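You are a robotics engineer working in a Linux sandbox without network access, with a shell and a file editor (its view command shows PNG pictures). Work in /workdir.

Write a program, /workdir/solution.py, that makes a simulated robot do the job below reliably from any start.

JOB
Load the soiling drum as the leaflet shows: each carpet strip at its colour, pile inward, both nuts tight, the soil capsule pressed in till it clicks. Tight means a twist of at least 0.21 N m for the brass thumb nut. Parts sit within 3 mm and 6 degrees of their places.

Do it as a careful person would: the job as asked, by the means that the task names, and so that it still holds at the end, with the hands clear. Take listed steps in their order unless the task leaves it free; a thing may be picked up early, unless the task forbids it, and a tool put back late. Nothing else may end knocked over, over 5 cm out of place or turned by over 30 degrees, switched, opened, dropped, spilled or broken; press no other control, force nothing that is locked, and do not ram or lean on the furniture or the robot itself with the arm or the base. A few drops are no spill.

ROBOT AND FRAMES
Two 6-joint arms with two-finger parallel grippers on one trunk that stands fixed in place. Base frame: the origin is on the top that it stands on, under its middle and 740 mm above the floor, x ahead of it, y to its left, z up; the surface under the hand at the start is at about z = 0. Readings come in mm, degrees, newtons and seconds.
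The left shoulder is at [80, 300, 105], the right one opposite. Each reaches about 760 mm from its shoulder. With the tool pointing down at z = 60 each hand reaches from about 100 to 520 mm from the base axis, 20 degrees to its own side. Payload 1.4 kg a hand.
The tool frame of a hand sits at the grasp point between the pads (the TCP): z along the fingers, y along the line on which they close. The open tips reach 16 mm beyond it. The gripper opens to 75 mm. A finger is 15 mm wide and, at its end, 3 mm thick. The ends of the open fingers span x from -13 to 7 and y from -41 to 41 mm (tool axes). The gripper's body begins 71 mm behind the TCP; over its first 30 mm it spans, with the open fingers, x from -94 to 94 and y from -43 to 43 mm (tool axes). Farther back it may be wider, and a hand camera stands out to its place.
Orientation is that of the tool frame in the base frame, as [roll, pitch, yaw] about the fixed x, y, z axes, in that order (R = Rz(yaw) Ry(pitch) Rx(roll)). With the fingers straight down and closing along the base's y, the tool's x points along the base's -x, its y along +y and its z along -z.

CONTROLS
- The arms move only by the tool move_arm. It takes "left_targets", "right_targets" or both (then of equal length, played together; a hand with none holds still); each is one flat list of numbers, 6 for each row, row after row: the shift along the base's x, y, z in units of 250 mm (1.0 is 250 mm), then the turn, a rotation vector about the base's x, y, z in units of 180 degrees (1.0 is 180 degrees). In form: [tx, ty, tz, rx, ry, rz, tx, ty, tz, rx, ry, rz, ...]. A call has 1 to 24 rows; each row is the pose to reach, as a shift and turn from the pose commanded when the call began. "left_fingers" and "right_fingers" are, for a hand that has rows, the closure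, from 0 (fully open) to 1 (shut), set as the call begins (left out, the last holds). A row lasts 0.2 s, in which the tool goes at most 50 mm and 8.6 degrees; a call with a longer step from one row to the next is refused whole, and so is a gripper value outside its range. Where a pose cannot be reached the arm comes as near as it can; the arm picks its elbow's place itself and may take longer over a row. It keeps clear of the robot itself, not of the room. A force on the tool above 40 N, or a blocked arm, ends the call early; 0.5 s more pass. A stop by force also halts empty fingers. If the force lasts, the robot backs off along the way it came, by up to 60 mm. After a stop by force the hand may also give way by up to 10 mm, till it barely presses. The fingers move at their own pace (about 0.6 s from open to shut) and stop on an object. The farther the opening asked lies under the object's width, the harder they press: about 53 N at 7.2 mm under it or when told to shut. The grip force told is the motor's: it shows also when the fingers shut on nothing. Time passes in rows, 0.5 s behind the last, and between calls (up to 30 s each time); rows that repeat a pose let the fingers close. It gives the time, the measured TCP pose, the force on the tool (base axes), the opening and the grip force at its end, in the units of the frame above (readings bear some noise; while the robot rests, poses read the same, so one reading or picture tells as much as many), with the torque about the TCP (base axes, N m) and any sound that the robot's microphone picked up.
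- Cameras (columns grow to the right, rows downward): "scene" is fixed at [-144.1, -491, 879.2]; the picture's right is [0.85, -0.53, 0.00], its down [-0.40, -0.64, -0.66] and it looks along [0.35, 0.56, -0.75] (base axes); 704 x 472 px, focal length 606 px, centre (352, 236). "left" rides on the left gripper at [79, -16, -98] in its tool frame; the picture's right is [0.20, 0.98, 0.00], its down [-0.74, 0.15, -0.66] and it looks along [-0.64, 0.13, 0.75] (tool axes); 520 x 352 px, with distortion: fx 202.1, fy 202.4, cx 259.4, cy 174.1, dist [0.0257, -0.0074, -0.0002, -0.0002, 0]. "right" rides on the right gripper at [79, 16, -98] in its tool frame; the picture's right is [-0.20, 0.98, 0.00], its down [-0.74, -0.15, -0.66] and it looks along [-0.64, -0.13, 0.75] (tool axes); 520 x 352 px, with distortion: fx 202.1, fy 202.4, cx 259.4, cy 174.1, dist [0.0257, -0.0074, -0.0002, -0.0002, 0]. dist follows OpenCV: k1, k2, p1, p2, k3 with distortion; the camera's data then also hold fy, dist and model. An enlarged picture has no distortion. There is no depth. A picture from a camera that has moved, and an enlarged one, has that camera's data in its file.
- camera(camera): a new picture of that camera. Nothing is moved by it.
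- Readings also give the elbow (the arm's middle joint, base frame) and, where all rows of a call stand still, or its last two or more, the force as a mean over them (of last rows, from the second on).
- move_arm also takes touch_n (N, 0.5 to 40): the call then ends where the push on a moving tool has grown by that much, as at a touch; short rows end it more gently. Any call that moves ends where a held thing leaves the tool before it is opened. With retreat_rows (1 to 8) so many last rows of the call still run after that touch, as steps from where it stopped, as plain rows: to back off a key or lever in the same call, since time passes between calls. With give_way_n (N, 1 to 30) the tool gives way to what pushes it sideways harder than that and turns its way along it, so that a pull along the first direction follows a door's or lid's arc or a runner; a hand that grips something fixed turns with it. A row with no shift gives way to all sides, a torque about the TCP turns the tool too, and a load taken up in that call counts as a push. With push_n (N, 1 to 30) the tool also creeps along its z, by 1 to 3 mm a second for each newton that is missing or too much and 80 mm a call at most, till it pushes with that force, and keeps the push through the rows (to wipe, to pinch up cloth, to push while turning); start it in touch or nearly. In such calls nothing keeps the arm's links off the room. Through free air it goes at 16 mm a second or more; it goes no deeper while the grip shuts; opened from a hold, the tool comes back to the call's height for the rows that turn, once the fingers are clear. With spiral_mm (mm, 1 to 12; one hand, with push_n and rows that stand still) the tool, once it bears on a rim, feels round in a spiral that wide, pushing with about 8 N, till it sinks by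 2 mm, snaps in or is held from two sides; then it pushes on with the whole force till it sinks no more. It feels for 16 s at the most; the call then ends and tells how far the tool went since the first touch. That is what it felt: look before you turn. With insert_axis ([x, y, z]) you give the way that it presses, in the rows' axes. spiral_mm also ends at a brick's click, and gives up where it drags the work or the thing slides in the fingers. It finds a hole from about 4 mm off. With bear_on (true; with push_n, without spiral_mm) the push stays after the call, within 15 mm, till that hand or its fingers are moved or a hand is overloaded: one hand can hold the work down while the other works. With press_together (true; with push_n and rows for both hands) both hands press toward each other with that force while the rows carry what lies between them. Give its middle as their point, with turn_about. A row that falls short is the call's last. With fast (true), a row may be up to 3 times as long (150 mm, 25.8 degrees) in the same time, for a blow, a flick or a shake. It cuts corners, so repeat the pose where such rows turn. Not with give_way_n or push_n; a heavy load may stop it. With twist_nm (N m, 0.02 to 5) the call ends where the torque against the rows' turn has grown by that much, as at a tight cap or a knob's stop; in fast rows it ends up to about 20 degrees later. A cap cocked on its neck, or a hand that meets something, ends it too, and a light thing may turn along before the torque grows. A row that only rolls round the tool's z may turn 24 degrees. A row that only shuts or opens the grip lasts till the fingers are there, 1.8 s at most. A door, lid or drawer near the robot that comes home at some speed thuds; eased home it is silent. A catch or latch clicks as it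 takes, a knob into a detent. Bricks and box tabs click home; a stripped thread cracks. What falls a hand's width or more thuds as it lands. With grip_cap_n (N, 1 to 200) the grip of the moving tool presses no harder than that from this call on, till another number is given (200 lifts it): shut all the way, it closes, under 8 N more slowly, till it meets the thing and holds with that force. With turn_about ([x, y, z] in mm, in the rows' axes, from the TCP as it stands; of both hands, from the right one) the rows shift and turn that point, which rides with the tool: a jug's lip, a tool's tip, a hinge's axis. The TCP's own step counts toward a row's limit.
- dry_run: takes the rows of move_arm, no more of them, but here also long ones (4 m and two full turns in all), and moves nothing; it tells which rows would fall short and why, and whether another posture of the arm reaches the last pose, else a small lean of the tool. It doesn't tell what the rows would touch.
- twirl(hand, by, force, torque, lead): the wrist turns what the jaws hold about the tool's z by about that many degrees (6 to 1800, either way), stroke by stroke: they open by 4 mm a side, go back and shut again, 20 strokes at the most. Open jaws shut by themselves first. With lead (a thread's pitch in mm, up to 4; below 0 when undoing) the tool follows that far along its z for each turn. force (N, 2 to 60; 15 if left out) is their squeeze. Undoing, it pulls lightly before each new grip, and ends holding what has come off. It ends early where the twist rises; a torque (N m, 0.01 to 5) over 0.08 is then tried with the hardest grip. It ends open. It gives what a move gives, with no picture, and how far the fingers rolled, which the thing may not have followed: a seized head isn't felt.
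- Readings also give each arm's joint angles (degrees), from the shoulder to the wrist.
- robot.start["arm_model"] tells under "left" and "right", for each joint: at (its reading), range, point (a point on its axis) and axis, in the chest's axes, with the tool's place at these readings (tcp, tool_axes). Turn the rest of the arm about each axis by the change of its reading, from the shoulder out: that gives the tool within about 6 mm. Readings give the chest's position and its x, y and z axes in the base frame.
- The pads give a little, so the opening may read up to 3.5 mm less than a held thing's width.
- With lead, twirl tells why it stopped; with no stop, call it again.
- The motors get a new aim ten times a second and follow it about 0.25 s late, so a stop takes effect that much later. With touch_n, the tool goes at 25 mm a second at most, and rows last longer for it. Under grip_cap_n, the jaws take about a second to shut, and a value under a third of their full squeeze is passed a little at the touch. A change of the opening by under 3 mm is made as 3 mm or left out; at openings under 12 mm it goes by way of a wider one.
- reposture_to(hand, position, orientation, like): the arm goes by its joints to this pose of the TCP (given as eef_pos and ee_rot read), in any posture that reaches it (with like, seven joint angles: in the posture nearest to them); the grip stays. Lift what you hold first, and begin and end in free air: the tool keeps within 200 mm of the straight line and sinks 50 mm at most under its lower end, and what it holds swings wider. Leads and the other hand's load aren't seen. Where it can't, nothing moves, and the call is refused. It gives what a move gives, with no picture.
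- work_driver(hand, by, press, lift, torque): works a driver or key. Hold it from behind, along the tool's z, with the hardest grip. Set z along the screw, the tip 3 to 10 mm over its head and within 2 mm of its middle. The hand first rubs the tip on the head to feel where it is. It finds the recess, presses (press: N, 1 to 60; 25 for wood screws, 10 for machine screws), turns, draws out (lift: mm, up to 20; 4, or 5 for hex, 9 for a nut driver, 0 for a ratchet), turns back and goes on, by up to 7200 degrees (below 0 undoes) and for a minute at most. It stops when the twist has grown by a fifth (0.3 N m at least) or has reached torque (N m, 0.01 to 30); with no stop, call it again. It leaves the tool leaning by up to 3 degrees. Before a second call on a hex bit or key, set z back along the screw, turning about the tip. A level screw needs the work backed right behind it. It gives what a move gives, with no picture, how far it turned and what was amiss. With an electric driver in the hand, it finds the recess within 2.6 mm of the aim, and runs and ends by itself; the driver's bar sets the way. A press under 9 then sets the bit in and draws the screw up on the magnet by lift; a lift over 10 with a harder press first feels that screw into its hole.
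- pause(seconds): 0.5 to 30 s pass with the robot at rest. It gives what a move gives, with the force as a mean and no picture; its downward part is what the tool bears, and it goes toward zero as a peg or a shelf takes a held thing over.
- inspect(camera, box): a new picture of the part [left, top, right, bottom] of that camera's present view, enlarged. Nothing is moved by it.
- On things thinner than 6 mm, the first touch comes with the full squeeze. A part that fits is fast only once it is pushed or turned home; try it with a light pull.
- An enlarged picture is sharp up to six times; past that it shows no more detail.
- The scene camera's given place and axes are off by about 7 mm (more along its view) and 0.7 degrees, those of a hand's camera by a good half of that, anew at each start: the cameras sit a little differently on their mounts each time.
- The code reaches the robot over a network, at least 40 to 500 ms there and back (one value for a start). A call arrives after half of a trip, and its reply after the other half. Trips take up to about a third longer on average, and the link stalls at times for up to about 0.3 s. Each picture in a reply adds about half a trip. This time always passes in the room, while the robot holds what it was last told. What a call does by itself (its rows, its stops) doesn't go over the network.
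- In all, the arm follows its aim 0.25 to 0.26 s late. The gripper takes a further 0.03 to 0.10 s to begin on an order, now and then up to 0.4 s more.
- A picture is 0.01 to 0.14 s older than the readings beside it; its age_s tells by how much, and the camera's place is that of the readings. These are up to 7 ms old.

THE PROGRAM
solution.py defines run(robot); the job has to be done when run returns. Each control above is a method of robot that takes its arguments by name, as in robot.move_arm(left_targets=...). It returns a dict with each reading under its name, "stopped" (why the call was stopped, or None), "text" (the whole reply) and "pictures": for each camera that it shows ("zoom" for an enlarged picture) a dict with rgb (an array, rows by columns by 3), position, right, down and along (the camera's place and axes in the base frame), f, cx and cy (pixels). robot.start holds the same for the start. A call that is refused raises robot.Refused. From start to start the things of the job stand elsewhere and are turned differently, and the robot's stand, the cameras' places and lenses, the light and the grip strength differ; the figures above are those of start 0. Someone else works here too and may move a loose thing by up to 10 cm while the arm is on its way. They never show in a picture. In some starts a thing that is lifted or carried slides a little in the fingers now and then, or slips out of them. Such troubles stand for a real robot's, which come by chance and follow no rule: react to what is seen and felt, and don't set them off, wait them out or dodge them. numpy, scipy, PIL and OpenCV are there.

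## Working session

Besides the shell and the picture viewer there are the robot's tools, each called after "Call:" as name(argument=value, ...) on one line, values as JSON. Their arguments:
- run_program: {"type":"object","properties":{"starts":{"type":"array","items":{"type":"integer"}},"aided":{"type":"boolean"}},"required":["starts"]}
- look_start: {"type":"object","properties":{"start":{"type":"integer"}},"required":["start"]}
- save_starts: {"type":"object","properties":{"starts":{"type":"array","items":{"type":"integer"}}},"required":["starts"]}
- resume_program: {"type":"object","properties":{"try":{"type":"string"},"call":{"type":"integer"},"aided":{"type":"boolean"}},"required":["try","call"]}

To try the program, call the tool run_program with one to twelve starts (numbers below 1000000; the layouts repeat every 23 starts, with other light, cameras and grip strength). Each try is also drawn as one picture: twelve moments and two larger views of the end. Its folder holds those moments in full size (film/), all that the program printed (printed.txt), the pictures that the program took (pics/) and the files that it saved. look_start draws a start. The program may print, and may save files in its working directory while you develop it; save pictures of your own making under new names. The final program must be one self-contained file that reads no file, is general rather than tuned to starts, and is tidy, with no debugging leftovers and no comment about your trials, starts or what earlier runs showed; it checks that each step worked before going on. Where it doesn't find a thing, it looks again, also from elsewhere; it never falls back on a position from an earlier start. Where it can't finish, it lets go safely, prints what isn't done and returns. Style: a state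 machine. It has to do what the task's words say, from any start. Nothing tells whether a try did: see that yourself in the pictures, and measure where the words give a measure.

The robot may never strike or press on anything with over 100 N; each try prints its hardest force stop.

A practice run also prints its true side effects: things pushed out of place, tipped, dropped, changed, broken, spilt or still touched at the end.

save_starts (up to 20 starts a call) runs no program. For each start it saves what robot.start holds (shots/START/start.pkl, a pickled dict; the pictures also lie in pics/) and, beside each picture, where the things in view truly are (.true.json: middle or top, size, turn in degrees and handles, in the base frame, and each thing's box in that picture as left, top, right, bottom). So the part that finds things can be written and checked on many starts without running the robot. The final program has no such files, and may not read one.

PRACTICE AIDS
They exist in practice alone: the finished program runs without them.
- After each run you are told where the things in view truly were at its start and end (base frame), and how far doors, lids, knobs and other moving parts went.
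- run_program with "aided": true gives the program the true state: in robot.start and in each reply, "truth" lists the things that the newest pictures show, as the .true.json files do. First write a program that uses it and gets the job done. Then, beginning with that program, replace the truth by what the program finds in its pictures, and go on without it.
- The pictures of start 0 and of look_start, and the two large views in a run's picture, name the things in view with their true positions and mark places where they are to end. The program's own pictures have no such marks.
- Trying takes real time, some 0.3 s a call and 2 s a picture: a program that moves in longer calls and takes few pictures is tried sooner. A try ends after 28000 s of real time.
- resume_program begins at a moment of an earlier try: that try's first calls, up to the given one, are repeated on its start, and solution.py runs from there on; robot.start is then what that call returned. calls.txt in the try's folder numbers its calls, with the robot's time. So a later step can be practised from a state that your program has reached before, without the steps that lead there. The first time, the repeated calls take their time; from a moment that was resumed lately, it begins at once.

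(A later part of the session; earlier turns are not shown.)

```bash
cd /workdir; cat src/40_arm.py src/50_bench.py
```

```text
# ---------------------------------------------------------------- arms

JOINTS = [0, 1, 3, 4, 5, 6]
FULL_OPENING = 75.0
FINGERTIP = 16.0
SAFE_Z = 160.0


def rodrigues(axis, angles):
    """Rotations about one axis, one for each angle."""
    K = np.cross(np.eye(3), axis)
    a = np.radians(angles)[:, None, None]
    return np.eye(3) + np.sin(a) * K + (1 - np.cos(a)) * (K @ K)


class Chain:
    """An arm's kinematics as the robot tells them."""

    def __init__(self, model, chest):
        self.home = np.array(model["at"])[JOINTS]
        self.limits = np.array(model["range"])[JOINTS]
        self.points = np.array(model["point"])[JOINTS] + chest
        self.axes = unit(np.array(model["axis"])[JOINTS])
        self.tool = pose(np.array(model["tcp"]) + chest, turn_of(np.array(model["tool_axes"]).T))

    def forward(self, q):
        """Tool poses and Jacobians for rows of joint angles."""
        T = np.tile(np.eye(4), (len(q), 1, 1))
        axes, points = [], []
        for i, (axis, point) in enumerate(zip(self.axes, self.points)):
            axes.append(T[:, :3, :3] @ axis)
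            points.append(T[:, :3, :3] @ point + T[:, :3, 3])
            link = np.tile(np.eye(4), (len(q), 1, 1))
            link[:, :3, :3] = rodrigues(axis, q[:, i] - self.home[i])
            link[:, :3, 3] = point - link[:, :3, :3] @ point
            T = T @ link
        T = T @ self.tool
        axes, points = np.stack(axes, 2), np.stack(points, 2)
        return T, np.concatenate([np.radians(np.cross(axes, T[:, :3, 3:] - points, axis=1)), axes], 1)

    def solve(self, target, q, forward=None):
        """Joint angles for a pose, searched from q, or None."""
        for _ in range(30):
            T, J = (a[0] for a in (forward or self.forward)(q[None]))
            error = gap(T, target)
            if np.abs(error).max() < 0.01:
                return q
            step = np.linalg.solve(J.T @ J + 1e-3 * np.eye(6), J.T @ error)
            q = q + step * min(1, 25 / np.abs(step).max())
        return None


class Arm:
    """One arm. Its poses are true ones: the readings corrected by what its camera has seen."""

    # Spread of the error terms: joint offsets, stand, tool offset, camera turn, sag and play.
    SPREAD = np.r_[[2.0] * 6, [15.0] * 3, [1.2] * 3, [1.2] * 3, [0.5] * 3, [0.3] * 4, [0.15] * 6]

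    def __init__(self, rig, side):
        self.rig, self.side = rig, side
        start = rig.reply
        self.chain = Chain(start["arm_model"][side], np.array(start["chest position"]))
        self.root = self.chain.points[0] * (1, 1, 0)
        self.terms = np.zeros(len(self.SPREAD))
        self.sightings = []
        self.fix = np.eye(4)
        self.play = np.zeros(6)
        self.q = self.chain.home
        self.update()
        self.optics = start["pictures"][side]
        self.mount = inv(self.reading) @ View(self.optics).T

    # ---- readings and the error model

    def update(self):
        reply = self.rig.reply
        turn = Rotation.from_euler("xyz", reply[self.side + "_ee_rot"], degrees=True)
        self.reading = pose(reply[self.side + "_eef_pos"], turn.as_rotvec(degrees=True))
        q = np.array(reply[self.side + "_joint angles"])[JOINTS]
        refined = self.chain.solve(self.reading, q)
        q = q if refined is None else refined
        self.play = np.clip(self.play + (q - self.q) / 0.15, -1, 1)
        self.q = q
        self.width = reply[self.side + "_width"]
        self.force = np.array(reply[self.side + "_wrist_force"])

    def model(self, q, play=0.0, terms=None):
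        """True tool poses, and Jacobians, for rows of joint readings."""
        terms = self.terms if terms is None else terms
        J = self.chain.forward(q)[1]
        sag = J[:, 2] * np.r_[0, terms[18:22], 0]
        T = self.chain.forward(q + terms[:6] + sag + terms[22:] * play)[0]
        stand = pose(self.root + terms[6:9], terms[9:12]) @ pose(-self.root)
        return stand @ T @ pose(terms[12:15]), J

    def lens(self, terms=None):
        """The camera's pose in the tool frame."""
        turn = (self.terms if terms is None else terms)[15:18]
        return pose((6, 0, 5), turn) @ pose((-6, 0, -5)) @ self.mount

    @property
    def foot(self):
        return self.root + self.terms[6:9] * (1, 1, 0)

    @property
    def tool(self):
        return self.fix @ self.model(self.q[None], self.play)[0][0]

    @property
    def camera(self):
        return self.tool @ self.lens()

    def sighted(self, camera, learn):
        """Take the camera's true pose, as found from the drum, for this posture."""
        if learn and all(np.abs(self.q - q).max() > 3 for q, _, _ in self.sightings):
            self.sightings.append((self.q, self.play, camera))
            self.calibrate()
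        self.fix = camera @ inv(self.model(self.q[None], self.play)[0][0] @ self.lens())

    def calibrate(self):
        q, play, cameras = (np.array(a) for a in zip(*self.sightings))
        focus = inv(self.mount) @ at(z=50)

        def misfit(terms):
            off = inv(cameras @ focus) @ self.model(q, play, terms)[0] @ self.lens(terms) @ focus
            turn = Rotation.from_matrix(off[:, :3, :3]).as_rotvec(degrees=True)
            error = np.c_[off[:, :3, 3] / 0.4, turn / 0.2]
            return np.r_[(error / (1 + (error / 4) ** 2) ** 0.25).ravel(), terms / self.SPREAD]

        self.terms = least_squares(misfit, self.terms, x_scale=self.SPREAD, max_nfev=8).x

    # ---- planning

    def joints_for(self, target, margin=2.5, near=None):
        """The joint readings at which the tool truly has this pose, or None."""
        if near is None:
            near = self.chain.home.copy()
            azimuth = bearing(target[:3, 3] - self.foot)
            near[0] += azimuth * self.chain.axes[0, 2]
            near[5] += wrap(bearing(-target[:3, 0]) - azimuth) * np.sign(self.chain.axes[5, 2])
        q = self.chain.solve(inv(self.fix) @ target, near, self.model)
        low, high = self.chain.limits.T
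        return q if q is not None and (q > low + margin).all() and (q < high - margin).all() else None

    def reaches(self, *targets, margin=2.5):
        return all(self.joints_for(T, margin) is not None for T in targets)

    def azimuth(self, point):
        return bearing(np.asarray(point) - self.foot)

    def leaned(self, point, yaw, lean):
        """The pose at point with the fingers down, turned by yaw, leaning away from the shoulder."""
        return pose(point, -lean * heading(self.azimuth(point) + 90)) @ rz(yaw) @ FINGERS_DOWN

    def station(self, inward, radius, z, lean):
        """A pose at this radius from the foot, swung toward the other arm by inward."""
        yaw = -inward * np.sign(self.foot[1])
        return self.leaned(self.foot + radius * heading(yaw) + UP * z, yaw, lean)

    def eased(self, T, pivot=None, margin=3.0):
        """T with as little extra lean, about the pivot, as the wrist needs."""
        pivot = T[:3, 3] if pivot is None else pivot
        for lean in [*range(8), *range(8, 61, 3)]:
            leaning = pose(pivot, -lean * heading(self.azimuth(pivot) + 90)) @ pose(-pivot) @ T
            if self.reaches(leaning, margin=margin):
                return leaning
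        raise Trouble("a place is out of the %s arm's reach" % self.side)

    def raised(self, T, z):
        return self.eased(at(z=z - T[2, 3]) @ T)

    def drawn_in(self, radius):
        """The tool's pose, brought in to this distance from the foot."""
        out = (self.tool[:3, 3] - self.foot) * (1, 1, 0)
        return self.eased(pose(unit(out) * min(0, radius - norm(out))) @ self.tool)

    def comes_down_to(self, T):
        """Whether the tool can come straight down to this pose, keeping its lean for the last part."""
        if not self.reaches(T, at(z=18) @ T, margin=3):
            return False
        try:
            return all(tilt_of(self.raised(T, z)) < 60 for z in (T[2, 3] + 55, SAFE_Z + 10))
        except Trouble:
            return False

    def keeps_clear(self, T):
        """Whether the robot lets this arm come near its own body as far as this pose needs, and a little more."""
        goals = [self.joints_for(P, 0.0) for P in (self.raised(T, SAFE_Z), at(z=20) @ T, T)]
        if any(q is None for q in goals):
            return False
        path = list(self.chain.forward(np.vstack([np.linspace(self.q, goals[0], 5), goals[1:]]))[0])
        path += [at(x, y, -5) @ path[-1] for x, y in grid((-4, 4), (-4, 4))]
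        text = self.rig.ask("dry_run", **self.targets([gap(self.reading, P) for P in path[1:]]))["text"]
        short = re.search(r"short: row ([\d, ]+)", text)
        return short is None or max(map(int, re.findall(r"\d+", short[1]))) < 5

    # ---- moving

    def targets(self, rows):
        return {self.side + "_targets": (np.asarray(rows, float) / ([250.0] * 3 + [180.0] * 3)).ravel().tolist()}

    def send(self, rows, **options):
        """Play rows of shifts and turns, counted from the present command."""
        return self.rig.call("move_arm", **self.targets(rows), **options)

    def push(self, step):
        """Move the command on by this step, wherever the hand is held up. True if nothing stopped the arm."""
        shares = np.linspace(0, 1, int(norm(step) / 20) + 3)[1:]
        return not self.send([np.r_[step * share, 0, 0, 0] for share in [*shares, 1]])["stopped"]

    def follow(self, joints, **options):
        """Pass through these joint readings. True if nothing stopped the arm."""
        path = self.chain.forward(np.array(joints))[0]
        origin = self.chain.forward(self.q[None])[0][0]
        for first in range(0, len(path), 23):
            part = path[first:first + 23]
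            if self.send([gap(origin, T) for T in [*part, part[-1]]], **options)["stopped"]:
                return False
            origin = part[-1]
        return True

    def travel(self, *targets, stride=38.0):
        """Swing by the joints through these poses."""
        joints, q = [], self.q
        for target in targets:
            goal = self.joints_for(target, 0.0)
            if goal is None:
                raise Trouble("a pose is out of the %s arm's reach" % self.side)
            fine = np.linspace(q, goal, 41)
            path = self.chain.forward(fine)[0]
            steps = np.array([gap(a, b) for a, b in zip(path, path[1:])])
            pace = np.maximum(norm(steps[:, :3], axis=1) / stride, norm(steps[:, 3:], axis=1) / 7.5).max()
            joints += list(np.linspace(q, goal, int(pace * 40) + 2)[1:])
            q = goal
        far = norm(gap(self.tool, targets[-1])[:3]) > 100
        if not self.follow(joints) or norm(gap(self.tool, targets[-1])[:3]) > 30:
            raise Trouble("the %s arm was stopped on its way" % self.side)
        if far:
            self.fix = np.eye(4)

    def glide(self, target, stride=15.0, **options):
        """Go to a pose in a straight line. True if nothing stopped the arm."""
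        now = self.fix @ self.model(self.q[None])[0][0]
        step = gap(self.tool, target)
        count = int(max(norm(step[:3]) / stride, norm(step[3:]) / 5)) + 1
        joints = [self.q]
        for i in range(1, count + 1):
            joints.append(self.joints_for(nudged(now, step * i / count), -1.0, joints[-1]))
            if joints[-1] is None:
                raise Trouble("a line is out of the %s arm's reach" % self.side)
        return self.follow(joints[1:], **options)

    def settle(self, target, within=1.0, tries=4):
        """Glide to a pose and take out what friction leaves, by the readings."""
        for i in range(tries):
            error = gap(self.tool, target)
            if norm(error[:3]) < within and norm(error[3:]) < 0.6 * within:
                break
            if not self.glide(nudged(self.tool, error * (0.75 if i else 1.0))):
                raise Trouble("the %s hand met something" % self.side)

    def lower(self, target, stride=5.0, touch=8.0):
        """Go down to a pose, ready to meet something. Returns how far the hand stays above it."""
        for attempt in range(4):
            before = self.tool[2, 3]
            # The joints' friction can pass for a touch, but then the hand gets further at the next attempt.
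            if self.glide(target, stride, touch_n=touch) or (attempt and before - self.tool[2, 3] < 2):
                break
            if self.tool[2, 3] - target[2, 3] < 2:
                break
        return self.tool[2, 3] - target[2, 3]

    def lift(self, height):
        """Go straight up, leaning only as far as the wrist needs."""
        try:
            self.glide(self.eased(at(z=height) @ self.tool, margin=0.5), 20)
        except Trouble:
            self.push(UP * height)

    def rise(self, z=SAFE_Z):
        """Go straight up to at least this height."""
        for _ in range(3):
            if self.tool[2, 3] < z - 7:
                self.lift(z - self.tool[2, 3])

    def stir(self, radius, press):
        """Bear down by press and circle ever wider, so that what is held finds its hole."""
        rows = [np.r_[radius * (0.35 + 0.65 * k / 21) * heading(48 * k) - UP * press, 0, 0, 0] for k in range(22)]
        self.send(rows + [(0, 0, -press, 0, 0, 0)] * 2)

    def shift(self, step, **options):
        return self.glide(nudged(self.tool, np.r_[step, 0, 0, 0]), **options)

    def roll(self, angle, stride=22.0, **options):
        """Turn about the tool's z, clockwise seen from behind. Returns how far the hand turned."""
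        count, before = int(abs(angle) / stride) + 1, self.reading
        steps = [*range(1, count + 1), count]
        self.send([np.r_[0, 0, 0, before[:3, 2] * angle * i / count] for i in steps], **options)
        return wrap(bearing((inv(before) @ self.reading)[:3, 0]) - angle / 2) + angle / 2

    def grip(self, opening, force=200.0):
        closure = float(np.clip(1 - opening / FULL_OPENING, 0, 1))
        self.send(np.zeros((5, 6)), grip_cap_n=force, **{self.side + "_fingers": closure})
        return self.width

    # ---- looking

    def look(self, points=None, most=4.0):
        """A picture of the hand's camera, enlarged round these points if there are any."""
        plain = View(self.optics, self.camera)
        if points is not None:
            pixels = np.clip(plain.project(points), 0, plain.size)
            low, high = pixels.min(0), pixels.max(0)
            zoom = min(most, (plain.size / (high - low + 1)).min())
            if zoom > 1.2:
                half = plain.size / zoom / 2
                middle = np.clip((low + high) / 2, half, plain.size - half)
                box = np.round(np.r_[middle - half, middle + half]).astype(int).tolist()
                return View(self.rig.ask("inspect", camera=self.side, box=box)["pictures"]["zoom"], plain.T)
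        return View(self.rig.ask("camera", camera=self.side)["pictures"][self.side], plain.T)

    def find_fingers(self):
        """Measure where the camera sits from the outline of the fingertips. True if they were seen."""
        sights = []
        for opening in (20, FULL_OPENING):
            shape = finger_shape(self.grip(opening))
            view = self.look(apply(self.tool, grid((6,), (-60, 60), (-25, 20))))
            view.T = self.mount
            sights.append((view, shape))
        start = search(*sights[0], around(np.eye(4), 1.5, 9, 9, 9), 1.5)
        fit = Fit(sights, np.eye(4), (5, 5, 5, 0.5, 0.5, 0.5), (3, 2, 1, 0.5, 0.3), start)
        dbg('fingers', self.side, P6(fit.T), fit.share)
        if fit.share > 0.7:
            self.mount = inv(fit.T) @ self.mount
        return fit.share > 0.7


class Rig:
    """The robot: its calls and its arms."""

    def __init__(self, robot):
        self.robot = robot
        self.reply = robot.start
        self.left, self.right = Arm(self, "left"), Arm(self, "right")

    def ask(self, name, **arguments):
        try:
            return getattr(self.robot, name)(**arguments)
        except self.robot.Refused as refusal:
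            raise Trouble("%s was refused: %s" % (name, refusal))

    def call(self, name, **arguments):
        self.reply = self.ask(name, **arguments)
        self.left.update()
        self.right.update()
        return self.reply
# ---------------------------------------------------------------- the bench

# Viewpoints: swing toward the other arm, radius, height, lean.
SCANS = [(45, 180, 190, 16), (5, 180, 190, 16), (80, 180, 190, 16), (-35, 180, 190, 16),
         (60, 140, 150, 5), (10, 140, 150, 5), (-35, 260, 200, 22), (20, 280, 200, 22), (60, 280, 200, 22)]
PARKED = (-20, 180, 200, 20)

# Postures over the drum that calibrate an arm: roll, distance short of the middle, height, lean.
POSTURES = {"left": [(0, 20, 190, 12), (-70, 0, 180, 10), (30, -50, 165, 8), (80, 0, 175, 8), (0, 80, 160, 10)],
            "right": [(0, 110, 180, 20), (-50, 40, 160, 22), (50, 40, 160, 22), (0, 30, 160, 24)]}


# Corners of a finger in the tool frame: x, its thickness there, z.
GRIPPER = [(6, 4, 16), (-8, 4, 16), (6, 13, -24), (-36, 13, -26), (-62, 16, -39), (6, 20, -60), (-94, 20, -65)]


class Bench(Rig):
    """The robot with what it knows of the drum."""

    def __init__(self, robot):
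        super().__init__(robot)
        self.drum = None
        self.rack = None
        self.landmarks = {"drum": (np.eye(4), drum_shape)}

    def shape(self, eye):
        """The drum's outline with that of the parts that sit on it."""
        return np.vstack([placed(T, shape(apply(inv(T), eye))) for T, shape in self.landmarks.values()])

    def park(self, arm):
        arm.rise()
        target = arm.eased(arm.station(*PARKED))
        if norm(gap(arm.tool, target)[:3]) > 40:
            arm.travel(target)

    def other(self, arm):
        return self.right if arm is self.left else self.left

    def take_over(self, arm):
        """Get the other arm out of this one's way."""
        self.park(self.other(arm))

    def clearance(self, arm, T, opening):
        """How far the gripper at T stays from the drum, the rack, the mast and the arms' feet."""
        points = [(x, way * (opening / 2 + thick), z) for way in (-1, 1) for x, thick, z in GRIPPER]
        points = apply(T, np.vstack([points, arm.mount[:3, 3] + grid((-14, 14), (-14, 14), (-14, 14))]))
        mast = np.mean([a.foot - a.root for a in (self.left, self.right)], 0)
        posts = [(self.drum[:3, 3], FLANGE_R + 2, 135), (mast, 55, 60), (mast, 30, 400),
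                 (arm.foot, 60, 170), (self.other(arm).foot, 85, 400)]
        posts += [(apply(self.rack @ place, (0, 0, 0)), 45, 35) for places in RACK.values() for place in places]
        return min(np.maximum(norm(points[:, :2] - middle[:2], axis=1) - radius, points[:, 2] - top).min()
                   for middle, radius, top in posts)

    def scan(self, arm, toward=None):
        """Pictures from one viewpoint after another, beginning with those that face this point."""
        stations = [arm.eased(arm.station(*station)) for station in SCANS]
        if toward is not None:
            stations.sort(key=lambda T: norm(apply(T, (0, 0, 250))[:2] - toward[:2]))
        arm.rise()
        for station in stations:
            arm.travel(station)
            yield arm.look()

    def find_fingers(self, arm):
        for inward in (60, 20, 85):
            arm.travel(arm.station(inward, 170, 150, 5))
            if arm.find_fingers():
                return self.park(arm)
        raise Trouble("the %s fingers are not seen clearly" % arm.side)

    def spot_drum(self, arm, view):
        """Correct the arm's pose roughly by the drum's marks. True if they are in this view."""
        T = find_drum(view)
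        if T is None:
            return False
        dbg('found', arm.side, P6(T))
        if self.drum is None:
            self.drum = at(z=-T[2, 3]) @ upright(T)
        T = max((T @ rz(a) for a in (0, 120, 240)), key=lambda T: T[:3, 0] @ self.drum[:3, 0])
        arm.sighted(self.drum @ inv(T) @ view.T, False)
        return True

    def find_drum(self):
        if not any(self.spot_drum(self.left, view) for view in self.scan(self.left)):
            raise Trouble("the drum is not found")

    def sight_drum(self, arm, learn=False):
        """Look at the drum and correct the arm's pose by it. Returns the view."""
        expected = [self.drum]
        for wide in (False, True):
            view = arm.look(apply(self.drum, spokes(12) * (FLANGE_R + (40 if wide else 10)) + UP * FLANGE_Z))
            start = self.drum
            if wide:
                start = search(view, self.shape, around(self.drum, 4, 40, 40, 20, span(4, 4)), 4)
            fit = Fit([(view, self.shape)], self.drum, (20, 20, 20, 4, 4, 4), (6, 3, 1.5, 0.8, 0.5), start)
            off = min(norm(gap(T @ at(z=FLANGE_Z), fit.T @ at(z=FLANGE_Z))) for T in expected)
            expected.append(fit.T)
            dbg('drum', arm.side, gap(self.drum, fit.T), fit.hits, round(fit.share, 2))
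            if fit.hits > 70 and fit.share > (0.33 if off < 3.5 else 0.5):
                view.T = self.drum @ inv(fit.T) @ view.T
                arm.sighted(view.T, learn)
                return view
        raise Trouble("the drum is not seen clearly")

    def glance(self, arm):
        """Correct the arm's pose by the drum if enough of that is in view."""
        with contextlib.suppress(Trouble):
            self.sight_drum(arm)

    def overview(self):
        """Look down into the drum with the left hand. Returns the view."""
        arm, middle = self.left, self.drum[:3, 3]
        self.take_over(arm)
        arm.rise()
        yaw = arm.azimuth(middle)
        arm.travel(arm.eased(arm.leaned(middle + 25 * heading(yaw) + UP * SAFE_Z, yaw, 0)))
        return self.sight_drum(arm)

    def watch(self):
        """Look at the drum with the left hand from aside, clear of the right hand's way. Returns the view."""
        arm, middle = self.left, self.drum[:3, 3]
        yaw = arm.azimuth(middle) - 25
        target = arm.eased(pinch(middle - 130 * heading(yaw) + UP * 240, yaw, 30, 0))
        if norm(gap(arm.tool, target)[:3]) > 15:
            arm.rise()
            arm.travel(target)
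            arm.grip(FULL_OPENING)
        return self.sight_drum(arm)

    def calibrate(self, arm):
        middle = self.drum[:3, 3]
        azimuth = arm.azimuth(middle)
        views = []
        for roll, back, z, lean in POSTURES[arm.side]:
            arm.travel(arm.eased(arm.leaned(middle - back * heading(azimuth) + UP * z, azimuth + roll, lean)))
            if not views:
                self.spot_drum(arm, arm.look())
            views.append(self.sight_drum(arm, True))
        dbg(arm.terms)
        return views

    def find_studs(self, views):
        """The marks repeat after a third of a turn; the studs tell which way the drum stands."""
        fits = [Fit([(view, studs_shape) for view in views], self.drum @ rz(a), [0.3] * 6, (1.5, 1))
                for a in (0, 120, 240)]
        dbg('studs', [fit.hits for fit in fits])
        self.drum = self.drum @ rz(120 * np.argmax([fit.hits for fit in fits]))

    def find_rack(self):
        for view in self.scan(self.left):
            rack = find_rack(view)
            if rack is not None:
                self.rack = upright(rack)
                return
        raise Trouble("the strips are not found")
```

```bash
cd /workdir; cat src/52_strip.py src/60_job.py
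```

```text
# ---------------------------------------------------------------- the parts

def pinch(point, yaw, lean, depth=12.0):
    """The tool pose that pinches this point, heading yaw, the fingers leaning forward."""
    return pose(point) @ rz(yaw) @ ry(-lean) @ FINGERS_DOWN @ at(z=-depth)


class Part:
    """Something to be found, picked up, put in its place and checked."""

    name = ""
    widths = (0, 0)
    stands_alone = False
    cramped = False
    carry_z = SAFE_Z + 15

    def __init__(self, bench, arm):
        self.bench, self.arm = bench, arm
        self.lying = None
        self.held = None
        self.picked_at = None

    @property
    def carried(self):
        return self.arm.tool @ self.held

    def in_hand(self):
        return self.held is not None and self.widths[0] < self.arm.width < self.widths[1]

    def slid(self, reach, turn):
        """Poses that the part may have after sliding between the pads."""
        pads = self.arm.tool @ at(z=10)
        return around(pads, 1.5, reach, 1.5, reach, pitches=span(turn, 2)) @ inv(pads) @ self.carried

    def take(self, grasp, force=200.0):
        """Come down on the part with this grasp, given in its own frame, and shut the fingers."""
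        arm, target = self.arm, self.lying @ grasp
        arm.settle(at(z=16) @ target, 1.5, 2)
        if all(arm.lower(target) > 5 for _ in range(2)):
            raise Trouble("the fingers met something")
        arm.settle(target, 1.2, 2)
        arm.grip(0, force)
        dbg('take', self.name, arm.width, gap(target, arm.tool))
        self.held = inv(grasp)
        if not self.in_hand():
            raise Trouble("the grip missed")
        self.picked_at = arm.tool

    def insert(self, mouth, depth, hover=4.0):
        """Bring the part's foot from over the height mouth to depth below it. True if it went in."""
        arm = self.arm
        arm.glide(self.over(mouth + hover + 4))
        for radius in (0.0, 3.0, 4.5):
            arm.settle(self.over(mouth + hover), 0.6, 3)
            dbg('aim', gap(self.over(mouth + hover), arm.tool))
            if radius:
                arm.stir(radius, hover + 2.5)
                dbg('stirred', gap(self.over(mouth), arm.tool), arm.force)
            if arm.lower(self.over(mouth - depth), 3, 6) < depth / 2:
                return True
            dbg('held up', gap(self.over(mouth), arm.tool), arm.force)
        arm.lift(depth + 5)
        return False

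    def mend(self):
        """Set the part right if it sits nearly in its place. True if that was tried."""
        return False

    def secure(self):
        """Make the part fast in its place."""

    def let_go(self, spread=8.0):
        self.held = None
        if self.arm.width < self.widths[1]:
            self.arm.grip(self.arm.width + spread)

    def put_back(self):
        """Set the part down where it was taken."""
        arm = self.arm
        arm.rise(self.carry_z)
        arm.travel(arm.raised(self.picked_at, self.carry_z))
        arm.glide(arm.eased(at(z=45) @ self.picked_at))
        arm.lower(self.picked_at)
        self.let_go()
        self.picked_at = None
        arm.lift(40)


class Strip(Part):
    widths = (7.5, 12.5)
    carry_z = 222.0
    LEAN = 15.0

    def __init__(self, bench, colour, index):
        super().__init__(bench, bench.left)
        self.name = "%s strip %d" % (colour, index + 1)
        self.colour, self.index = colour, index
        azimuth = self.arm.azimuth(bench.drum[:3, 3])
        slots = [bench.drum @ rz(a + 60 * (colour == "red")) @ at(SLOT_R, 0, FLOOR_Z + STRIP_LENGTH) @ rz(180)
                 for a in (0, 120, 240)]
        self.slot = sorted(slots, key=lambda T: -T[:3, 1] @ heading(azimuth))[index]
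        way = np.sign(self.slot[:3, 1] @ heading(azimuth))
        self.grasp = pinch((4, 0, -8), 90 * way, self.LEAN)

    def find(self):
        bench, arm = self.bench, self.arm
        bench.take_over(arm)
        if bench.rack is None:
            bench.find_rack()
        places = sorted((bench.rack @ T for T in RACK[self.colour]), key=lambda T: -norm(T[:3, 3] - arm.foot))
        guess = places[self.index]
        azimuth = arm.azimuth(guess[:3, 3])
        for turn in (0, 25, -25):
            yaw = azimuth + wrap(bearing(guess[:3, 0]) - azimuth, 180) + turn
            arm.travel(arm.eased(pinch(guess[:3, 3] + UP * 62, yaw, 10)))
            if turn == 0:
                arm.grip(32)
            view = arm.look(apply(guess, grid((-20, 20), (-45, 45), (-40, 10))))
            start = search(view, strip_face_shape, around(guess, 1.5, 9, 12, 0, span(4, 4)), 1.5)
            fit = Fit([(view, strip_face_shape)], guess, (5, 5, 0.5, 1, 1.5, 3), (2, 1, 0.6), start)
            dbg('strip', P6(inv(guess) @ fit.T), fit.share, pile_colour(view, fit.T))
            if fit.share > 0.6 and pile_colour(view, fit.T) == self.colour:
                self.lying = upright(fit.T)
                return
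        raise Trouble("it is not in the rack")

    def pick(self):
        arm = self.arm
        arm.travel(arm.eased(at(z=40) @ self.lying @ self.grasp))
        self.take(self.grasp)
        arm.lift(40)

    def over(self, z):
        """The tool pose that has the strip's foot at the height z over its slot."""
        strip = self.slot @ at(z=z - FLOOR_Z)
        return self.arm.eased(strip @ inv(self.held), apply(strip, -UP * STRIP_LENGTH), 1.5)

    def measure(self):
        """See how the strip sits in the fingers."""
        arm, guess = self.arm, self.arm.tool @ inv(self.grasp)
        view = arm.look(apply(self.carried, grid((-10, 20), (-33, 33), (-94, 5)))).tints(0.4)
        fits = []
        for middle, y, z, turn in ((guess @ at(z=1.5), 3, 4.5, 3), (self.carried, 6, 9, 12)):
            start = search(view, strip_edge_shape, around(middle, 1.5, 0, y, z, (0,), span(turn, 1), span(2, 1)), 1.0)
            fits.append(Fit([(view, strip_edge_shape)], guess, (0.5, 2, 3, 4, 1.5, 0.5), (2, 1, 0.5), start, 4))
        as_gripped, slid = fits
        fit = slid if slid.share > as_gripped.share + 0.1 else as_gripped
        dbg('held', P6(inv(guess) @ fit.T), apply(inv(guess) @ fit.T, (0, 0, -86)), round(fit.share, 2), arm.width)
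        if fit.share > 0.45:
            self.held = inv(arm.tool) @ fit.T

    def place(self):
        arm = self.arm
        arm.rise(185)
        arm.travel(arm.raised(arm.tool, self.carry_z), self.over(STUD_TOP + 10))
        for _ in range(3):
            arm.glide(self.over(GUIDE_Z + 16))
            self.bench.sight_drum(arm, True)
            self.measure()
            if self.insert(GUIDE_Z, 8):
                break
        else:
            raise Trouble("it does not enter its slot")
        tip_over_foot = apply(inv(self.held), UP * FINGERTIP)[2] + STRIP_LENGTH
        for z in (45, max(FLOOR_Z + 1.5, COLLAR_Z + 0.5 - tip_over_foot)):
            lag = arm.lower(self.over(z))
            dbg('down', z, lag, arm.force)
            if lag > 12:
                raise Trouble("it sticks in its slot")
        self.let_go()
        arm.lift(45)

    def check(self):
        arm = self.arm
        if norm(gap(arm.tool, self.slot)[:2]) > 40:
            arm.rise()
            arm.travel(arm.eased(at(z=50) @ self.slot @ self.grasp))
            arm.grip(32)
        self.bench.sight_drum(arm)
        view = arm.look(apply(self.slot, grid((-15, 20), (-35, 35), (-10, 10))))
        fit = Fit([(view.tints(), strip_top_shape)], self.slot, (0.7, 0.7, 4, 0.3, 0.3, 0.5), (3, 1.5, 0.8), contrast=4)
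        off = inv(self.slot) @ fit.T
        dbg('check', P6(off), fit.share, pile_colour(view, fit.T))
        arm.rise()
        return fit.share > 0.5 and norm(off[:3, 3]) < 4
# ---------------------------------------------------------------- the state machine

class Job:
    """Each state is a method that does its step and names the next state."""

    TRIES = 7

    def __init__(self, robot):
        self.bench = Bench(robot)
        self.parts = None
        self.failures = 0
        self.state = "wake"

    @property
    def part(self):
        return self.parts[0]

    def note(self, trouble):
        print("%s, %s: %s" % (self.part.name if self.parts else "bench", self.state, trouble))
        self.failures += 1

    def step(self):
        snap(self, self.state)
        dbg('==', self.state, self.part.name if self.parts else '')
        try:
            self.state = getattr(self, self.state)()
        except Trouble as trouble:
            self.note(trouble)
            self.state = "end" if self.state == "stop" else "recover" if self.failures < self.TRIES else "stop"

    def wake(self):
        bench = self.bench
        for arm in (bench.left, bench.right):
            bench.park(arm)
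        for arm in (bench.left, bench.right):
            bench.find_fingers(arm)
        return "survey"

    def survey(self):
        bench = self.bench
        bench.find_drum()
        bench.find_studs(bench.calibrate(bench.left))
        bench.take_over(bench.right)
        bench.calibrate(bench.right)
        strips = [Strip(bench, colour, i) for colour in ("cream", "red") for i in range(3)]
        nut = Nut(bench)
        self.parts = [*strips, Tumbler(bench, bench.left, bench.right), Ring(bench, bench.left),
                      Lid(bench, bench.right), nut, Nut(bench, nut), Capsule(bench)]
        return "find"

    def find(self):
        self.part.find()
        return "draw_out" if self.part.cramped else "pick"

    def draw_out(self):
        self.part.draw_out()
        self.failures += 1
        return "find"

    def pick(self):
        self.part.pick()
        return "place"

    def place(self):
        self.part.place()
        return "check"

    def check(self):
        if self.part.check():
            return "secure"
        self.note("it is not in its place")
        return "mend" if self.failures < self.TRIES else "stop"

    def mend(self):
        return "check" if self.part.mend() else "find"

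    def secure(self):
        self.part.secure()
        self.parts.pop(0)
        self.failures = 0
        return "find" if self.parts else "stop"

    def recover(self):
        """Get clear, and go on from where the part now is."""
        if self.parts is None:
            return "wake"
        part = self.part
        self.bench.call("pause", seconds=0.5)
        if not part.in_hand():
            part.let_go()
        part.arm.lift(30)
        if part.in_hand() and part.stands_alone and (part.cramped or self.failures % 2 == 0):
            part.put_back()
            return "find"
        return "place" if part.in_hand() else "find" if part.picked_at is None else "check"

    def stop(self):
        if self.parts is None:
            print("Not done: the whole job")
        elif self.parts:
            print("Not done:", ", ".join(part.name for part in self.parts))
            if self.part.in_hand():
                self.part.put_back()
            self.part.let_go()
        for arm in (self.bench.left, self.bench.right):
            self.bench.park(arm)
        return "end"


def run(robot):
    job = Job(robot)
    while job.state != "end":
        job.step()
```

```bash
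cd /workdir; cat src/54_loose.py
```

```text
class LoosePart(Part):
    """A part that lies anywhere on the top, and may be moved while the hand is on its way."""

    stands_alone = True
    shape = None
    size = 0.0
    level = 0.0
    turn = 0
    spread = (5, 5, 1.2, 0.5, 0.5, 5)
    opening = FULL_OPENING
    force = 200.0

    def __init__(self, bench, *arms):
        super().__init__(bench, arms[0])
        self.arms = arms
        self.tried = []
        self.grasp = None

    def spots(self, view):
        """Places in this view where the part may be."""
        raise NotImplementedError

    def grasps(self):
        """Arms and tool poses that grip the part where it lies, the better ones first."""
        raise NotImplementedError

    def rough_grasps(self):
        """Those that will do to draw the part out of a cramped place."""
        return ()

    def extent(self, T, margin):
        return apply(T, grid(*[(-self.size - margin, self.size + margin)] * 2, (0,)))

    def fit(self, view, guess, reach, turn):
        """The part's pose, if it lies within this reach and turn of the guess."""
        step, yaws = max(1.5, reach / 12), span(turn, 8)
        guess = at(z=self.level - guess[2, 3]) @ guess
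        start = search(view, self.shape, around(guess, step, reach, reach, 2 * (self.spread[2] // 2), yaws), step)
        fit = Fit([(view, self.shape)], start, self.spread, (3.5, 2.2, 1.5, 1, 0.7))
        dbg('fit', self.name, P6(fit.T), P6(inv(guess) @ fit.T)[:3], fit.hits, round(fit.share, 2))
        return fit.T if fit.share > 0.42 and fit.hits > 24 else None

    def spot_in(self, arm, view):
        """The part's pose, if it is at one of the likely places of this view."""
        seen = [self.bench.drum[:3, 3]]
        for spot in self.spots(view):
            fresh = norm(spot[:2] - seen[0][:2]) > FLANGE_R and norm(np.array(seen) - spot, axis=1).min() > 12
            if fresh and len(seen) < 5:
                seen.append(spot)
                guess = at(spot[0], spot[1], self.level)
                found = self.fit(arm.look(self.extent(guess, 30)), guess, 20, self.turn)
                if found is not None:
                    return found
        return None

    def find(self):
        self.picked_at = None
        for arm in dict.fromkeys([*self.arms, self.bench.left, self.bench.right]):
            self.bench.take_over(arm)
            arm.rise()
            arm.grip(FULL_OPENING)
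            for view in self.bench.scan(arm, None if self.lying is None else self.lying[:3, 3]):
                found = self.spot_in(arm, view)
                if found is not None:
                    self.lying = upright(found)
                    return self.choose_grasp()
        raise Trouble("it is not found")

    def best_of(self, grasps):
        """The first untried grasp with room enough round it, else the one with the most."""
        best, room = None, 0.0
        for arm, T in grasps:
            clearance = min(12.0, self.bench.clearance(arm, T, self.opening))
            fresh = all(other is not arm or norm(gap(T, tried)) > 5 for other, tried in self.tried)
            if fresh and clearance > room and arm.comes_down_to(T):
                self.bench.take_over(arm)
                if arm.keeps_clear(T):
                    best, room = (arm, T), clearance
        return best

    def choose_grasp(self):
        best = self.best_of(self.grasps())
        self.cramped = best is None
        best = best or self.best_of(self.rough_grasps())
        self.tried = [] if best is None else self.tried + [best]
        if best is None:
            raise Trouble("it cannot be gripped where it lies")
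        self.arm, self.grasp = best[0], inv(self.lying) @ best[1]
        dbg('grasp', self.arm.side, self.cramped, P6(best[1])[:3], bearing(-best[1][:3, 0]), tilt_of(best[1]))

    def pick(self):
        arm = self.arm
        self.bench.take_over(arm)
        arm.rise()
        arm.travel(arm.raised(self.lying @ self.grasp, SAFE_Z))
        arm.grip(self.opening)
        for height, reach in ((55, 30), (25, 8)):
            arm.travel(arm.eased(at(z=height) @ self.lying @ self.grasp), stride=20)
            found = self.fit(arm.look(self.extent(self.lying, reach + 8)), self.lying, reach, 0)
            if found is None:
                raise Trouble("it is no longer where it was")
            self.lying = found
        self.take(self.grasp, self.force)
        arm.lift(18)

    def free_place(self):
        """A bare place with room round it, which both arms reach, as a pose for the tool that grips the part."""
        bench, arm, grasp = self.bench, self.arm, self.lying @ self.grasp
        middle = (bench.left.foot + bench.right.foot) / 2
        keep_off = [(bench.drum[:3, 3], FLANGE_R + 90), (middle, 110), (bench.left.foot, 175), (bench.right.foot, 175)]
        points = [middle + (x, y, 0) for x, y in grid(np.arange(60, 200, 20), span(220, 20))]
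        points = [p for p in points if all(norm((p - q)[:2]) > room for q, room in keep_off)]
        points.sort(key=lambda p: norm(p - self.lying[:3, 3]))
        for view in bench.scan(arm, points[0]):
            for point in (p for p in points if norm(p - view.eye) < 400 and is_bare(view, p * (1, 1, 0), 48)):
                turn = arm.azimuth(point) - bearing(-grasp[:3, 0])
                T = at(*point[:2]) @ rz(turn) @ at(*-self.lying[:2, 3]) @ grasp
                if arm.comes_down_to(T) and arm.keeps_clear(T):
                    return T
        raise Trouble("there is no free place to draw it to")

    def draw_out(self):
        place = self.free_place()
        dbg('place', P6(place)[:3])
        self.pick()
        self.picked_at = place
        self.put_back()
        self.lying = upright(place @ inv(self.grasp))


def middles(patches):
    return [patch.mean(0) for patch in sorted(patches, key=len, reverse=True)]


class Tumbler(LoosePart):
    name = "tumbler"
    widths = (34, 48)
    shape = staticmethod(tumbler_shape)
    size = 30.0
    turn = 56
    opening = 62.0
    LEAN = 23.0
    LOWEST_HAND_Z = 51.0

    def spots(self, view):
        return middles(blobs(view, merged(colour_mask(view, "yellow", 0.5), 9), TUMBLER_Z, 750, 3500))

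    def across(self, yaw, lean):
        """The grasp across the upper balls at this heading in the tumbler's frame."""
        middle = 7.25 * np.cos(np.radians(3 * (yaw - 60))) * heading(yaw) + UP * BALLS[0, 2]
        return self.lying @ pinch(middle, yaw, lean, 12.5)

    def grasps(self):
        for lean in (self.LEAN, self.LEAN + 5, self.LEAN - 5):
            for arm in self.arms:
                for yaw in (60, 180, 300):
                    yield arm, self.across(yaw, lean)

    def rough_grasps(self):
        for lean, askew, yaw in grid((0, 12, 24, 34), (0, 30, 10, -10, 20, -20), range(0, 360, 60)):
            for arm in self.arms:
                yield arm, self.across(yaw + askew, lean)

    def measure(self):
        """See how the tumbler sits in the fingers."""
        view = self.arm.look(apply(self.carried, grid((-35, 35), (-35, 35), (0, 40))))
        start = search(view, tumbler_shape, around(self.carried, 1.5, 3, 3, 3, (0,), span(8, 4), span(8, 4)), 1.5)
        fit = Fit([(view, tumbler_shape)], self.carried, (2, 2, 2, 6, 6, 4), (3, 2, 1, 0.7), start)
        dbg('held', P6(inv(self.carried) @ fit.T), round(fit.share, 2), self.arm.width)
        if fit.share > 0.5:
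            self.held = inv(self.arm.tool) @ fit.T

    def over(self, z):
        """The tool pose that has the tumbler on the drum's axis with its lowest point at the height z."""
        arm, drum = self.arm, self.bench.drum
        # At these headings the balls lie as in the leaflet, and the camera misses the studs.
        yaw = min((76.5, 196.5, 316.5), key=lambda a: abs(wrap(bearing(drum[:3, 0]) + a - arm.azimuth(drum[:3, 3]))))
        askew = wrap(bearing((pinch((0, 0, 0), 0, self.LEAN) @ self.held)[:3, 0]) - 60, 120)
        tool = pinch((0, 0, 0), yaw - np.clip(askew, -8, 8), self.LEAN, 0)
        foot, balls = (tool @ self.held)[:3, 3], apply(tool @ self.held, BALLS)
        return arm.eased(drum @ at(-foot[0], -foot[1], z + BALL_R - balls[:, 2].min()) @ tool, apply(drum, UP * z))

    def place(self):
        arm = self.arm
        arm.rise(self.carry_z)
        arm.travel(self.over(STUD_TOP + 15))
        arm.glide(self.over(STUD_TOP - 15))
        self.bench.sight_drum(arm)
        self.measure()
        arm.settle(self.over(FLANGE_Z), 1.5, 2)
        arm.lower(self.over(FLOOR_Z + 16))
        self.bench.glance(arm)
        # The fingers would bear on the strips if the hand went any lower.
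        drop = max(2.5, self.LOWEST_HAND_Z - self.over(FLOOR_Z)[2, 3])
        for _ in range(4):
            arm.settle(self.over(FLOOR_Z + drop), 0.8, 3)
            dbg('believed', arm.force, P6(inv(self.bench.drum) @ self.carried))
            self.bench.glance(arm)
            if norm(gap(self.bench.drum, self.carried)[:2]) < 1.1:
                break
        dbg('lag', arm.force, P6(inv(self.bench.drum) @ self.carried), drop, arm.tool[2, 3])
        if arm.tool[2, 3] > self.over(FLOOR_Z + 14)[2, 3]:
            raise Trouble("it does not go down into the drum")
        self.let_go(4.5)
        arm.lift(50)

    def check(self):
        self.bench.overview()
        floor = self.bench.drum @ at(z=FLOOR_Z)
        view = self.bench.left.look(self.extent(floor, 20)).tints(0.4)
        start = search(view, tumbler_shape, around(floor, 2, 18, 18, 0, span(self.turn, 8)), 2)
        fit = Fit([(view, tumbler_shape)], start, (5, 5, 0.5, 0.5, 0.5, 5), (3, 2, 2), contrast=4)
        dbg('check', P6(inv(floor) @ fit.T), fit.hits, round(fit.share, 2))
        if fit.share > 0.42 and norm(gap(floor, fit.T)[:2]) > 4:
            raise Trouble("it lies off the drum's middle")
        return fit.share > 0.42


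class Ring(LoosePart):
    name = "seal ring"
    widths = (5, 12.5)
    shape = staticmethod(ring_shape)
    size = RING_OUTER
    spread = (5, 5, 6, 2, 2, 0.1)
    opening = 34.0
    seen = None

    def spots(self, view):
        """The centres of circles through the orange patches."""
        found = []
        for patch in sorted(blobs(view, colour_mask(view, "orange", 0.6), 8, 900, 15000), key=len, reverse=True):
            xy = patch[:, :2]
            x, y, rest = np.linalg.lstsq(np.c_[2 * xy, np.ones(len(xy))], (xy ** 2).sum(1), rcond=None)[0]
            if 55 ** 2 < rest + x * x + y * y < 95 ** 2:
                found.append(np.array([x, y, 0]))
        return found

    def grasps(self):
        """By the wall, with the ring to the left of the fingers."""
        middle = self.lying[:3, 3]
        for lean, roll in grid((0, 10, 20, 30), (-55, -70, -40, -85, -25, -10, 10, 30)):
            yaw = self.arm.azimuth(middle) + roll
            yield self.arm, pinch(middle + (RING_INNER + RING_OUTER) / 2 * heading(yaw - 90) + UP * 8, yaw, lean)

    def measure(self):
        arm = self.arm
        view = arm.look()
        start = search(view, ring_shape, around(self.carried, 1.5, 4, 4, 6, (0,), span(4, 2), span(4, 2)), 1.5)
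        fit = Fit([(view, ring_shape)], self.carried, (3, 3, 3, 3, 3, 0.1), (3, 2, 1, 0.7), start)
        dbg('held', P6(inv(self.carried) @ fit.T), round(fit.share, 2), arm.width)
        if fit.share > 0.4:
            self.held = inv(arm.tool) @ fit.T

    def over(self, z):
        """The tool pose that has the ring round the drum's axis at the height z."""
        drum = self.bench.drum
        side = min((0, 180), key=lambda a: norm(apply(drum, 70 * heading(a)) - self.arm.foot))
        ring = drum @ at(z=z) @ rz(side - bearing(inv(self.held)[:3, 3]))
        return self.arm.eased(ring @ inv(self.held), ring[:3, 3], 1.5)

    def place(self):
        arm = self.arm
        arm.rise(self.carry_z)
        arm.travel(arm.drawn_in(270), self.over(STUD_TOP + 18))
        self.bench.sight_drum(arm)
        self.measure()
        arm.settle(self.over(STUD_TOP + 8))
        arm.settle(self.over(97))
        self.bench.sight_drum(arm)
        self.measure()
        arm.settle(self.over(COLLAR_Z + 5), 0.6, 3)
        dbg('aim', P6(inv(self.bench.drum) @ self.carried))
        arm.lower(self.over(FLANGE_Z), 3, 6)
        arm.stir(2.0, 1.5)
        dbg('lag', P6(inv(self.bench.drum) @ self.carried), arm.force)
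        self.let_go(6)
        self.bench.landmarks["drum"] = np.eye(4), ringed_drum_shape
        self.bench.landmarks.update({way: (at(0, way * STUD_R), stud_shape) for way in (-1, 1)})
        arm.lift(45)

    def check(self):
        view = self.bench.watch()
        seat = self.bench.drum @ at(z=FLANGE_Z)
        start = search(view, ring_shape, around(seat, 1.5, 12, 12, 3), 1.5)
        fit = Fit([(view, ring_shape)], seat, (6, 6, 3, 3, 3, 0.1), (3, 1.5, 0.8), start)
        off = inv(seat) @ fit.T
        dbg('check', P6(off), fit.share)
        self.seen = fit.T if fit.share > 0.4 else None
        return self.seen is not None and norm(off[:2, 3]) < 2.3 and tilt_of(off) < 1.1

    def mend(self):
        """A ring that rides on the collar stands out on its low side. Push that in, clear of the studs."""
        if self.seen is None:
            return False
        arm, drum = self.arm, self.bench.drum
        off = inv(drum) @ self.seen
        sides = [*range(-60, 61, 5), *range(120, 241, 5)]
        outward = drum[:3, :3] @ max(map(heading, sides), key=lambda side: side @ (off[:3, 3] + 200 * off[:3, 2]))
        yaw = arm.azimuth(drum[:3, 3]) + wrap(bearing(outward) + 90 - arm.azimuth(drum[:3, 3]), 180)

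        def tips(radius, z):
            point = drum[:3, 3] + outward * radius + UP * z
            return arm.eased(pinch(point, yaw, 0, FINGERTIP), point)

        clear = RING_OUTER + norm(off[:2, 3]) + 13
        arm.travel(tips(clear, SAFE_Z))
        arm.grip(0, 20.0)
        arm.settle(tips(clear, FLANGE_Z + 7), 1.5, 2)
        arm.glide(tips(RING_OUTER + 1, FLANGE_Z + 7), 3)
        arm.glide(tips(clear, FLANGE_Z + 12))
        arm.rise()
        return True

    def secure(self):
        self.bench.landmarks["ring"] = at(*(inv(self.bench.drum) @ self.seen)[:2, 3], FLANGE_Z), ring_rim_shape


class Lid(LoosePart):
    name = "lid"
    widths = (30, 39)
    shape = staticmethod(lid_shape)
    size = 85.0
    turn = 90
    opening = 56.0
    LEAN = 25.0

    def spots(self, view):
        return middles(blobs(view, dark_mask(view), KNOB_TOP / 2, 650, 2200))

    def fit(self, view, guess, reach, turn):
        knob = search(view, knob_shape, around(guess, 1.5, reach, reach), 1.5)
        knob = Fit([(view, knob_shape)], knob, (5, 5, 1, 0.3, 0.3, 0.1), (3, 2, 1))
        if knob.share < 0.6:
            return None
        start = search(view, holes_shape, around(knob.T, 1.5, 3, 3, 0, span(max(turn, 4), 1)), 1.0)
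        fit = Fit([(view, lid_shape)], start, (5, 5, 2, 0.7, 0.7, 3), (3, 2, 1, 0.7), contrast=5)
        dbg('fit', self.name, P6(fit.T), P6(inv(guess) @ fit.T)[:3], fit.hits, round(fit.share, 2), knob.share)
        return upright(fit.T) if fit.share > 0.5 else None

    def grasps(self):
        """By the knob, turned so that the arm reaches the drum and the camera sees both holes there."""
        drum = self.bench.drum
        toward = wrap(self.arm.azimuth(drum[:3, 3]) - bearing(drum[:3, 0]), 180)
        for roll, turn in grid((20, 10, 0, 30), (0, 180)):
            yield self.arm, self.lying @ pinch(UP * (KNOB_TOP - 11), toward - roll * np.sign(toward) + turn, self.LEAN)

    def measure(self, eye):
        """See from the camera of the arm eye where the held lid is."""
        guess = self.carried
        view = eye.look(apply(guess, spokes(12) * (LID_R + 8) + UP * LID_TOP))
        holes = holes_shape if eye is self.arm else near_hole_shape
        start = search(view, lid_body_shape, around(guess, 1.5, 6, 6, 7.5, (0,), span(3, 1.5), span(3, 1.5)), 1.5)
        body = Fit([(view, lid_body_shape)], guess, (3, 3, 3, 3, 3, 0.01), (2, 1, 0.6), start, 5)
        start = search(view, holes, around(body.T, 0.75, y=1.5, yaws=span(6, 0.4)), 0.75)
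        fit = Fit([(view, lid_body_shape), (view, holes)], guess, (2, 2, 2, 3, 3, 3), (1.2, 0.8, 0.6), start, 5)
        dbg('held', eye.side, P6(inv(guess) @ fit.T), round(fit.share, 2), self.arm.width)
        dbg('   at', P6(inv(self.bench.drum) @ fit.T))
        if fit.share < 0.35:
            raise Trouble("it is not seen in the hand")
        self.held = inv(self.arm.tool) @ fit.T

    def seat(self, lid):
        """The lid's place nearest to this pose."""
        return max((self.bench.drum @ rz(a) for a in (0, 180)), key=lambda T: T[:3, 0] @ lid[:3, 0])

    def holes(self):
        """The mouths of the held lid's holes, measured from the tops of their studs."""
        ends = grid((0,), (-STUD_R, STUD_R), (0,))
        return apply(inv(self.seat(self.carried)) @ self.carried, ends) - ends - UP * STUD_TOP

    def over(self, z):
        """The tool pose that has the lid's holes over the studs, its foot at the height z."""
        drum = self.bench.drum
        lids = [drum @ at(z=z) @ rz(a) for a in (0, 180)]
        lid = min(lids, key=lambda T: (T @ inv(self.held))[:3, 0] @ heading(self.arm.azimuth(drum[:3, 3])))
        return self.arm.eased(lid @ inv(self.held), lid[:3, 3], 1.5)

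    def thread(self, eye):
        """Line the holes up just over the studs and set them on. True if both studs went in."""
        arm = self.arm
        arm.glide(self.over(STUD_TOP + 9))
        for _ in range(4):
            arm.settle(self.over(STUD_TOP + 5), 0.6, 2)
            self.measure(eye)
            dbg('holes', self.holes().ravel())
            if norm(self.holes()[:, :2], axis=1).max() < 1.0:
                break
        arm.shift(-UP * (self.holes()[:, 2].mean() + 5), stride=3)
        for radius in (0.0, 3.0, 4.5):
            if radius:
                arm.stir(radius, 1.5)
            self.measure(eye)
            dbg('lag', arm.force, self.holes().ravel())
            if self.holes()[:, 2].max() < -2.2:
                return True
        arm.lift(20)
        self.measure(eye)
        return False

    def place(self):
        arm, eye = self.arm, self.bench.left
        if self.carried[2, 3] < LID_Z:
            self.measure(arm)
        self.bench.watch()
        arm.rise(self.carry_z)
        arm.travel(self.over(STUD_TOP + 18))
        self.measure(eye)
        if not any(self.thread(eye) for _ in range(3)):
            raise Trouble("it does not go over the studs")
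        lag = arm.lower(self.over(LID_Z - 2), 4)
        dbg('lag', lag, arm.force, self.holes().ravel())
        if lag > 12:
            raise Trouble("it sticks on the studs")
        self.let_go(14)
        arm.lift(30)

    def check(self):
        self.bench.park(self.arm)
        view = self.bench.watch()
        seat = self.bench.drum @ at(z=LID_Z)
        fit = Fit([(view, lid_body_shape)], seat, (3, 3, 5, 3, 3, 1), (5, 3, 1.5, 0.8), contrast=5)
        off = inv(seat) @ fit.T
        dbg('check', P6(off), fit.share)
        self.lying = fit.T
        return fit.share > 0.5 and norm(off[:3, 3]) < 2.5 and tilt_of(off) < 1.5

    def secure(self):
        self.bench.landmarks["lid"] = at(*(inv(self.bench.drum) @ self.lying)[:2, 3], LID_Z), lid_body_shape
```

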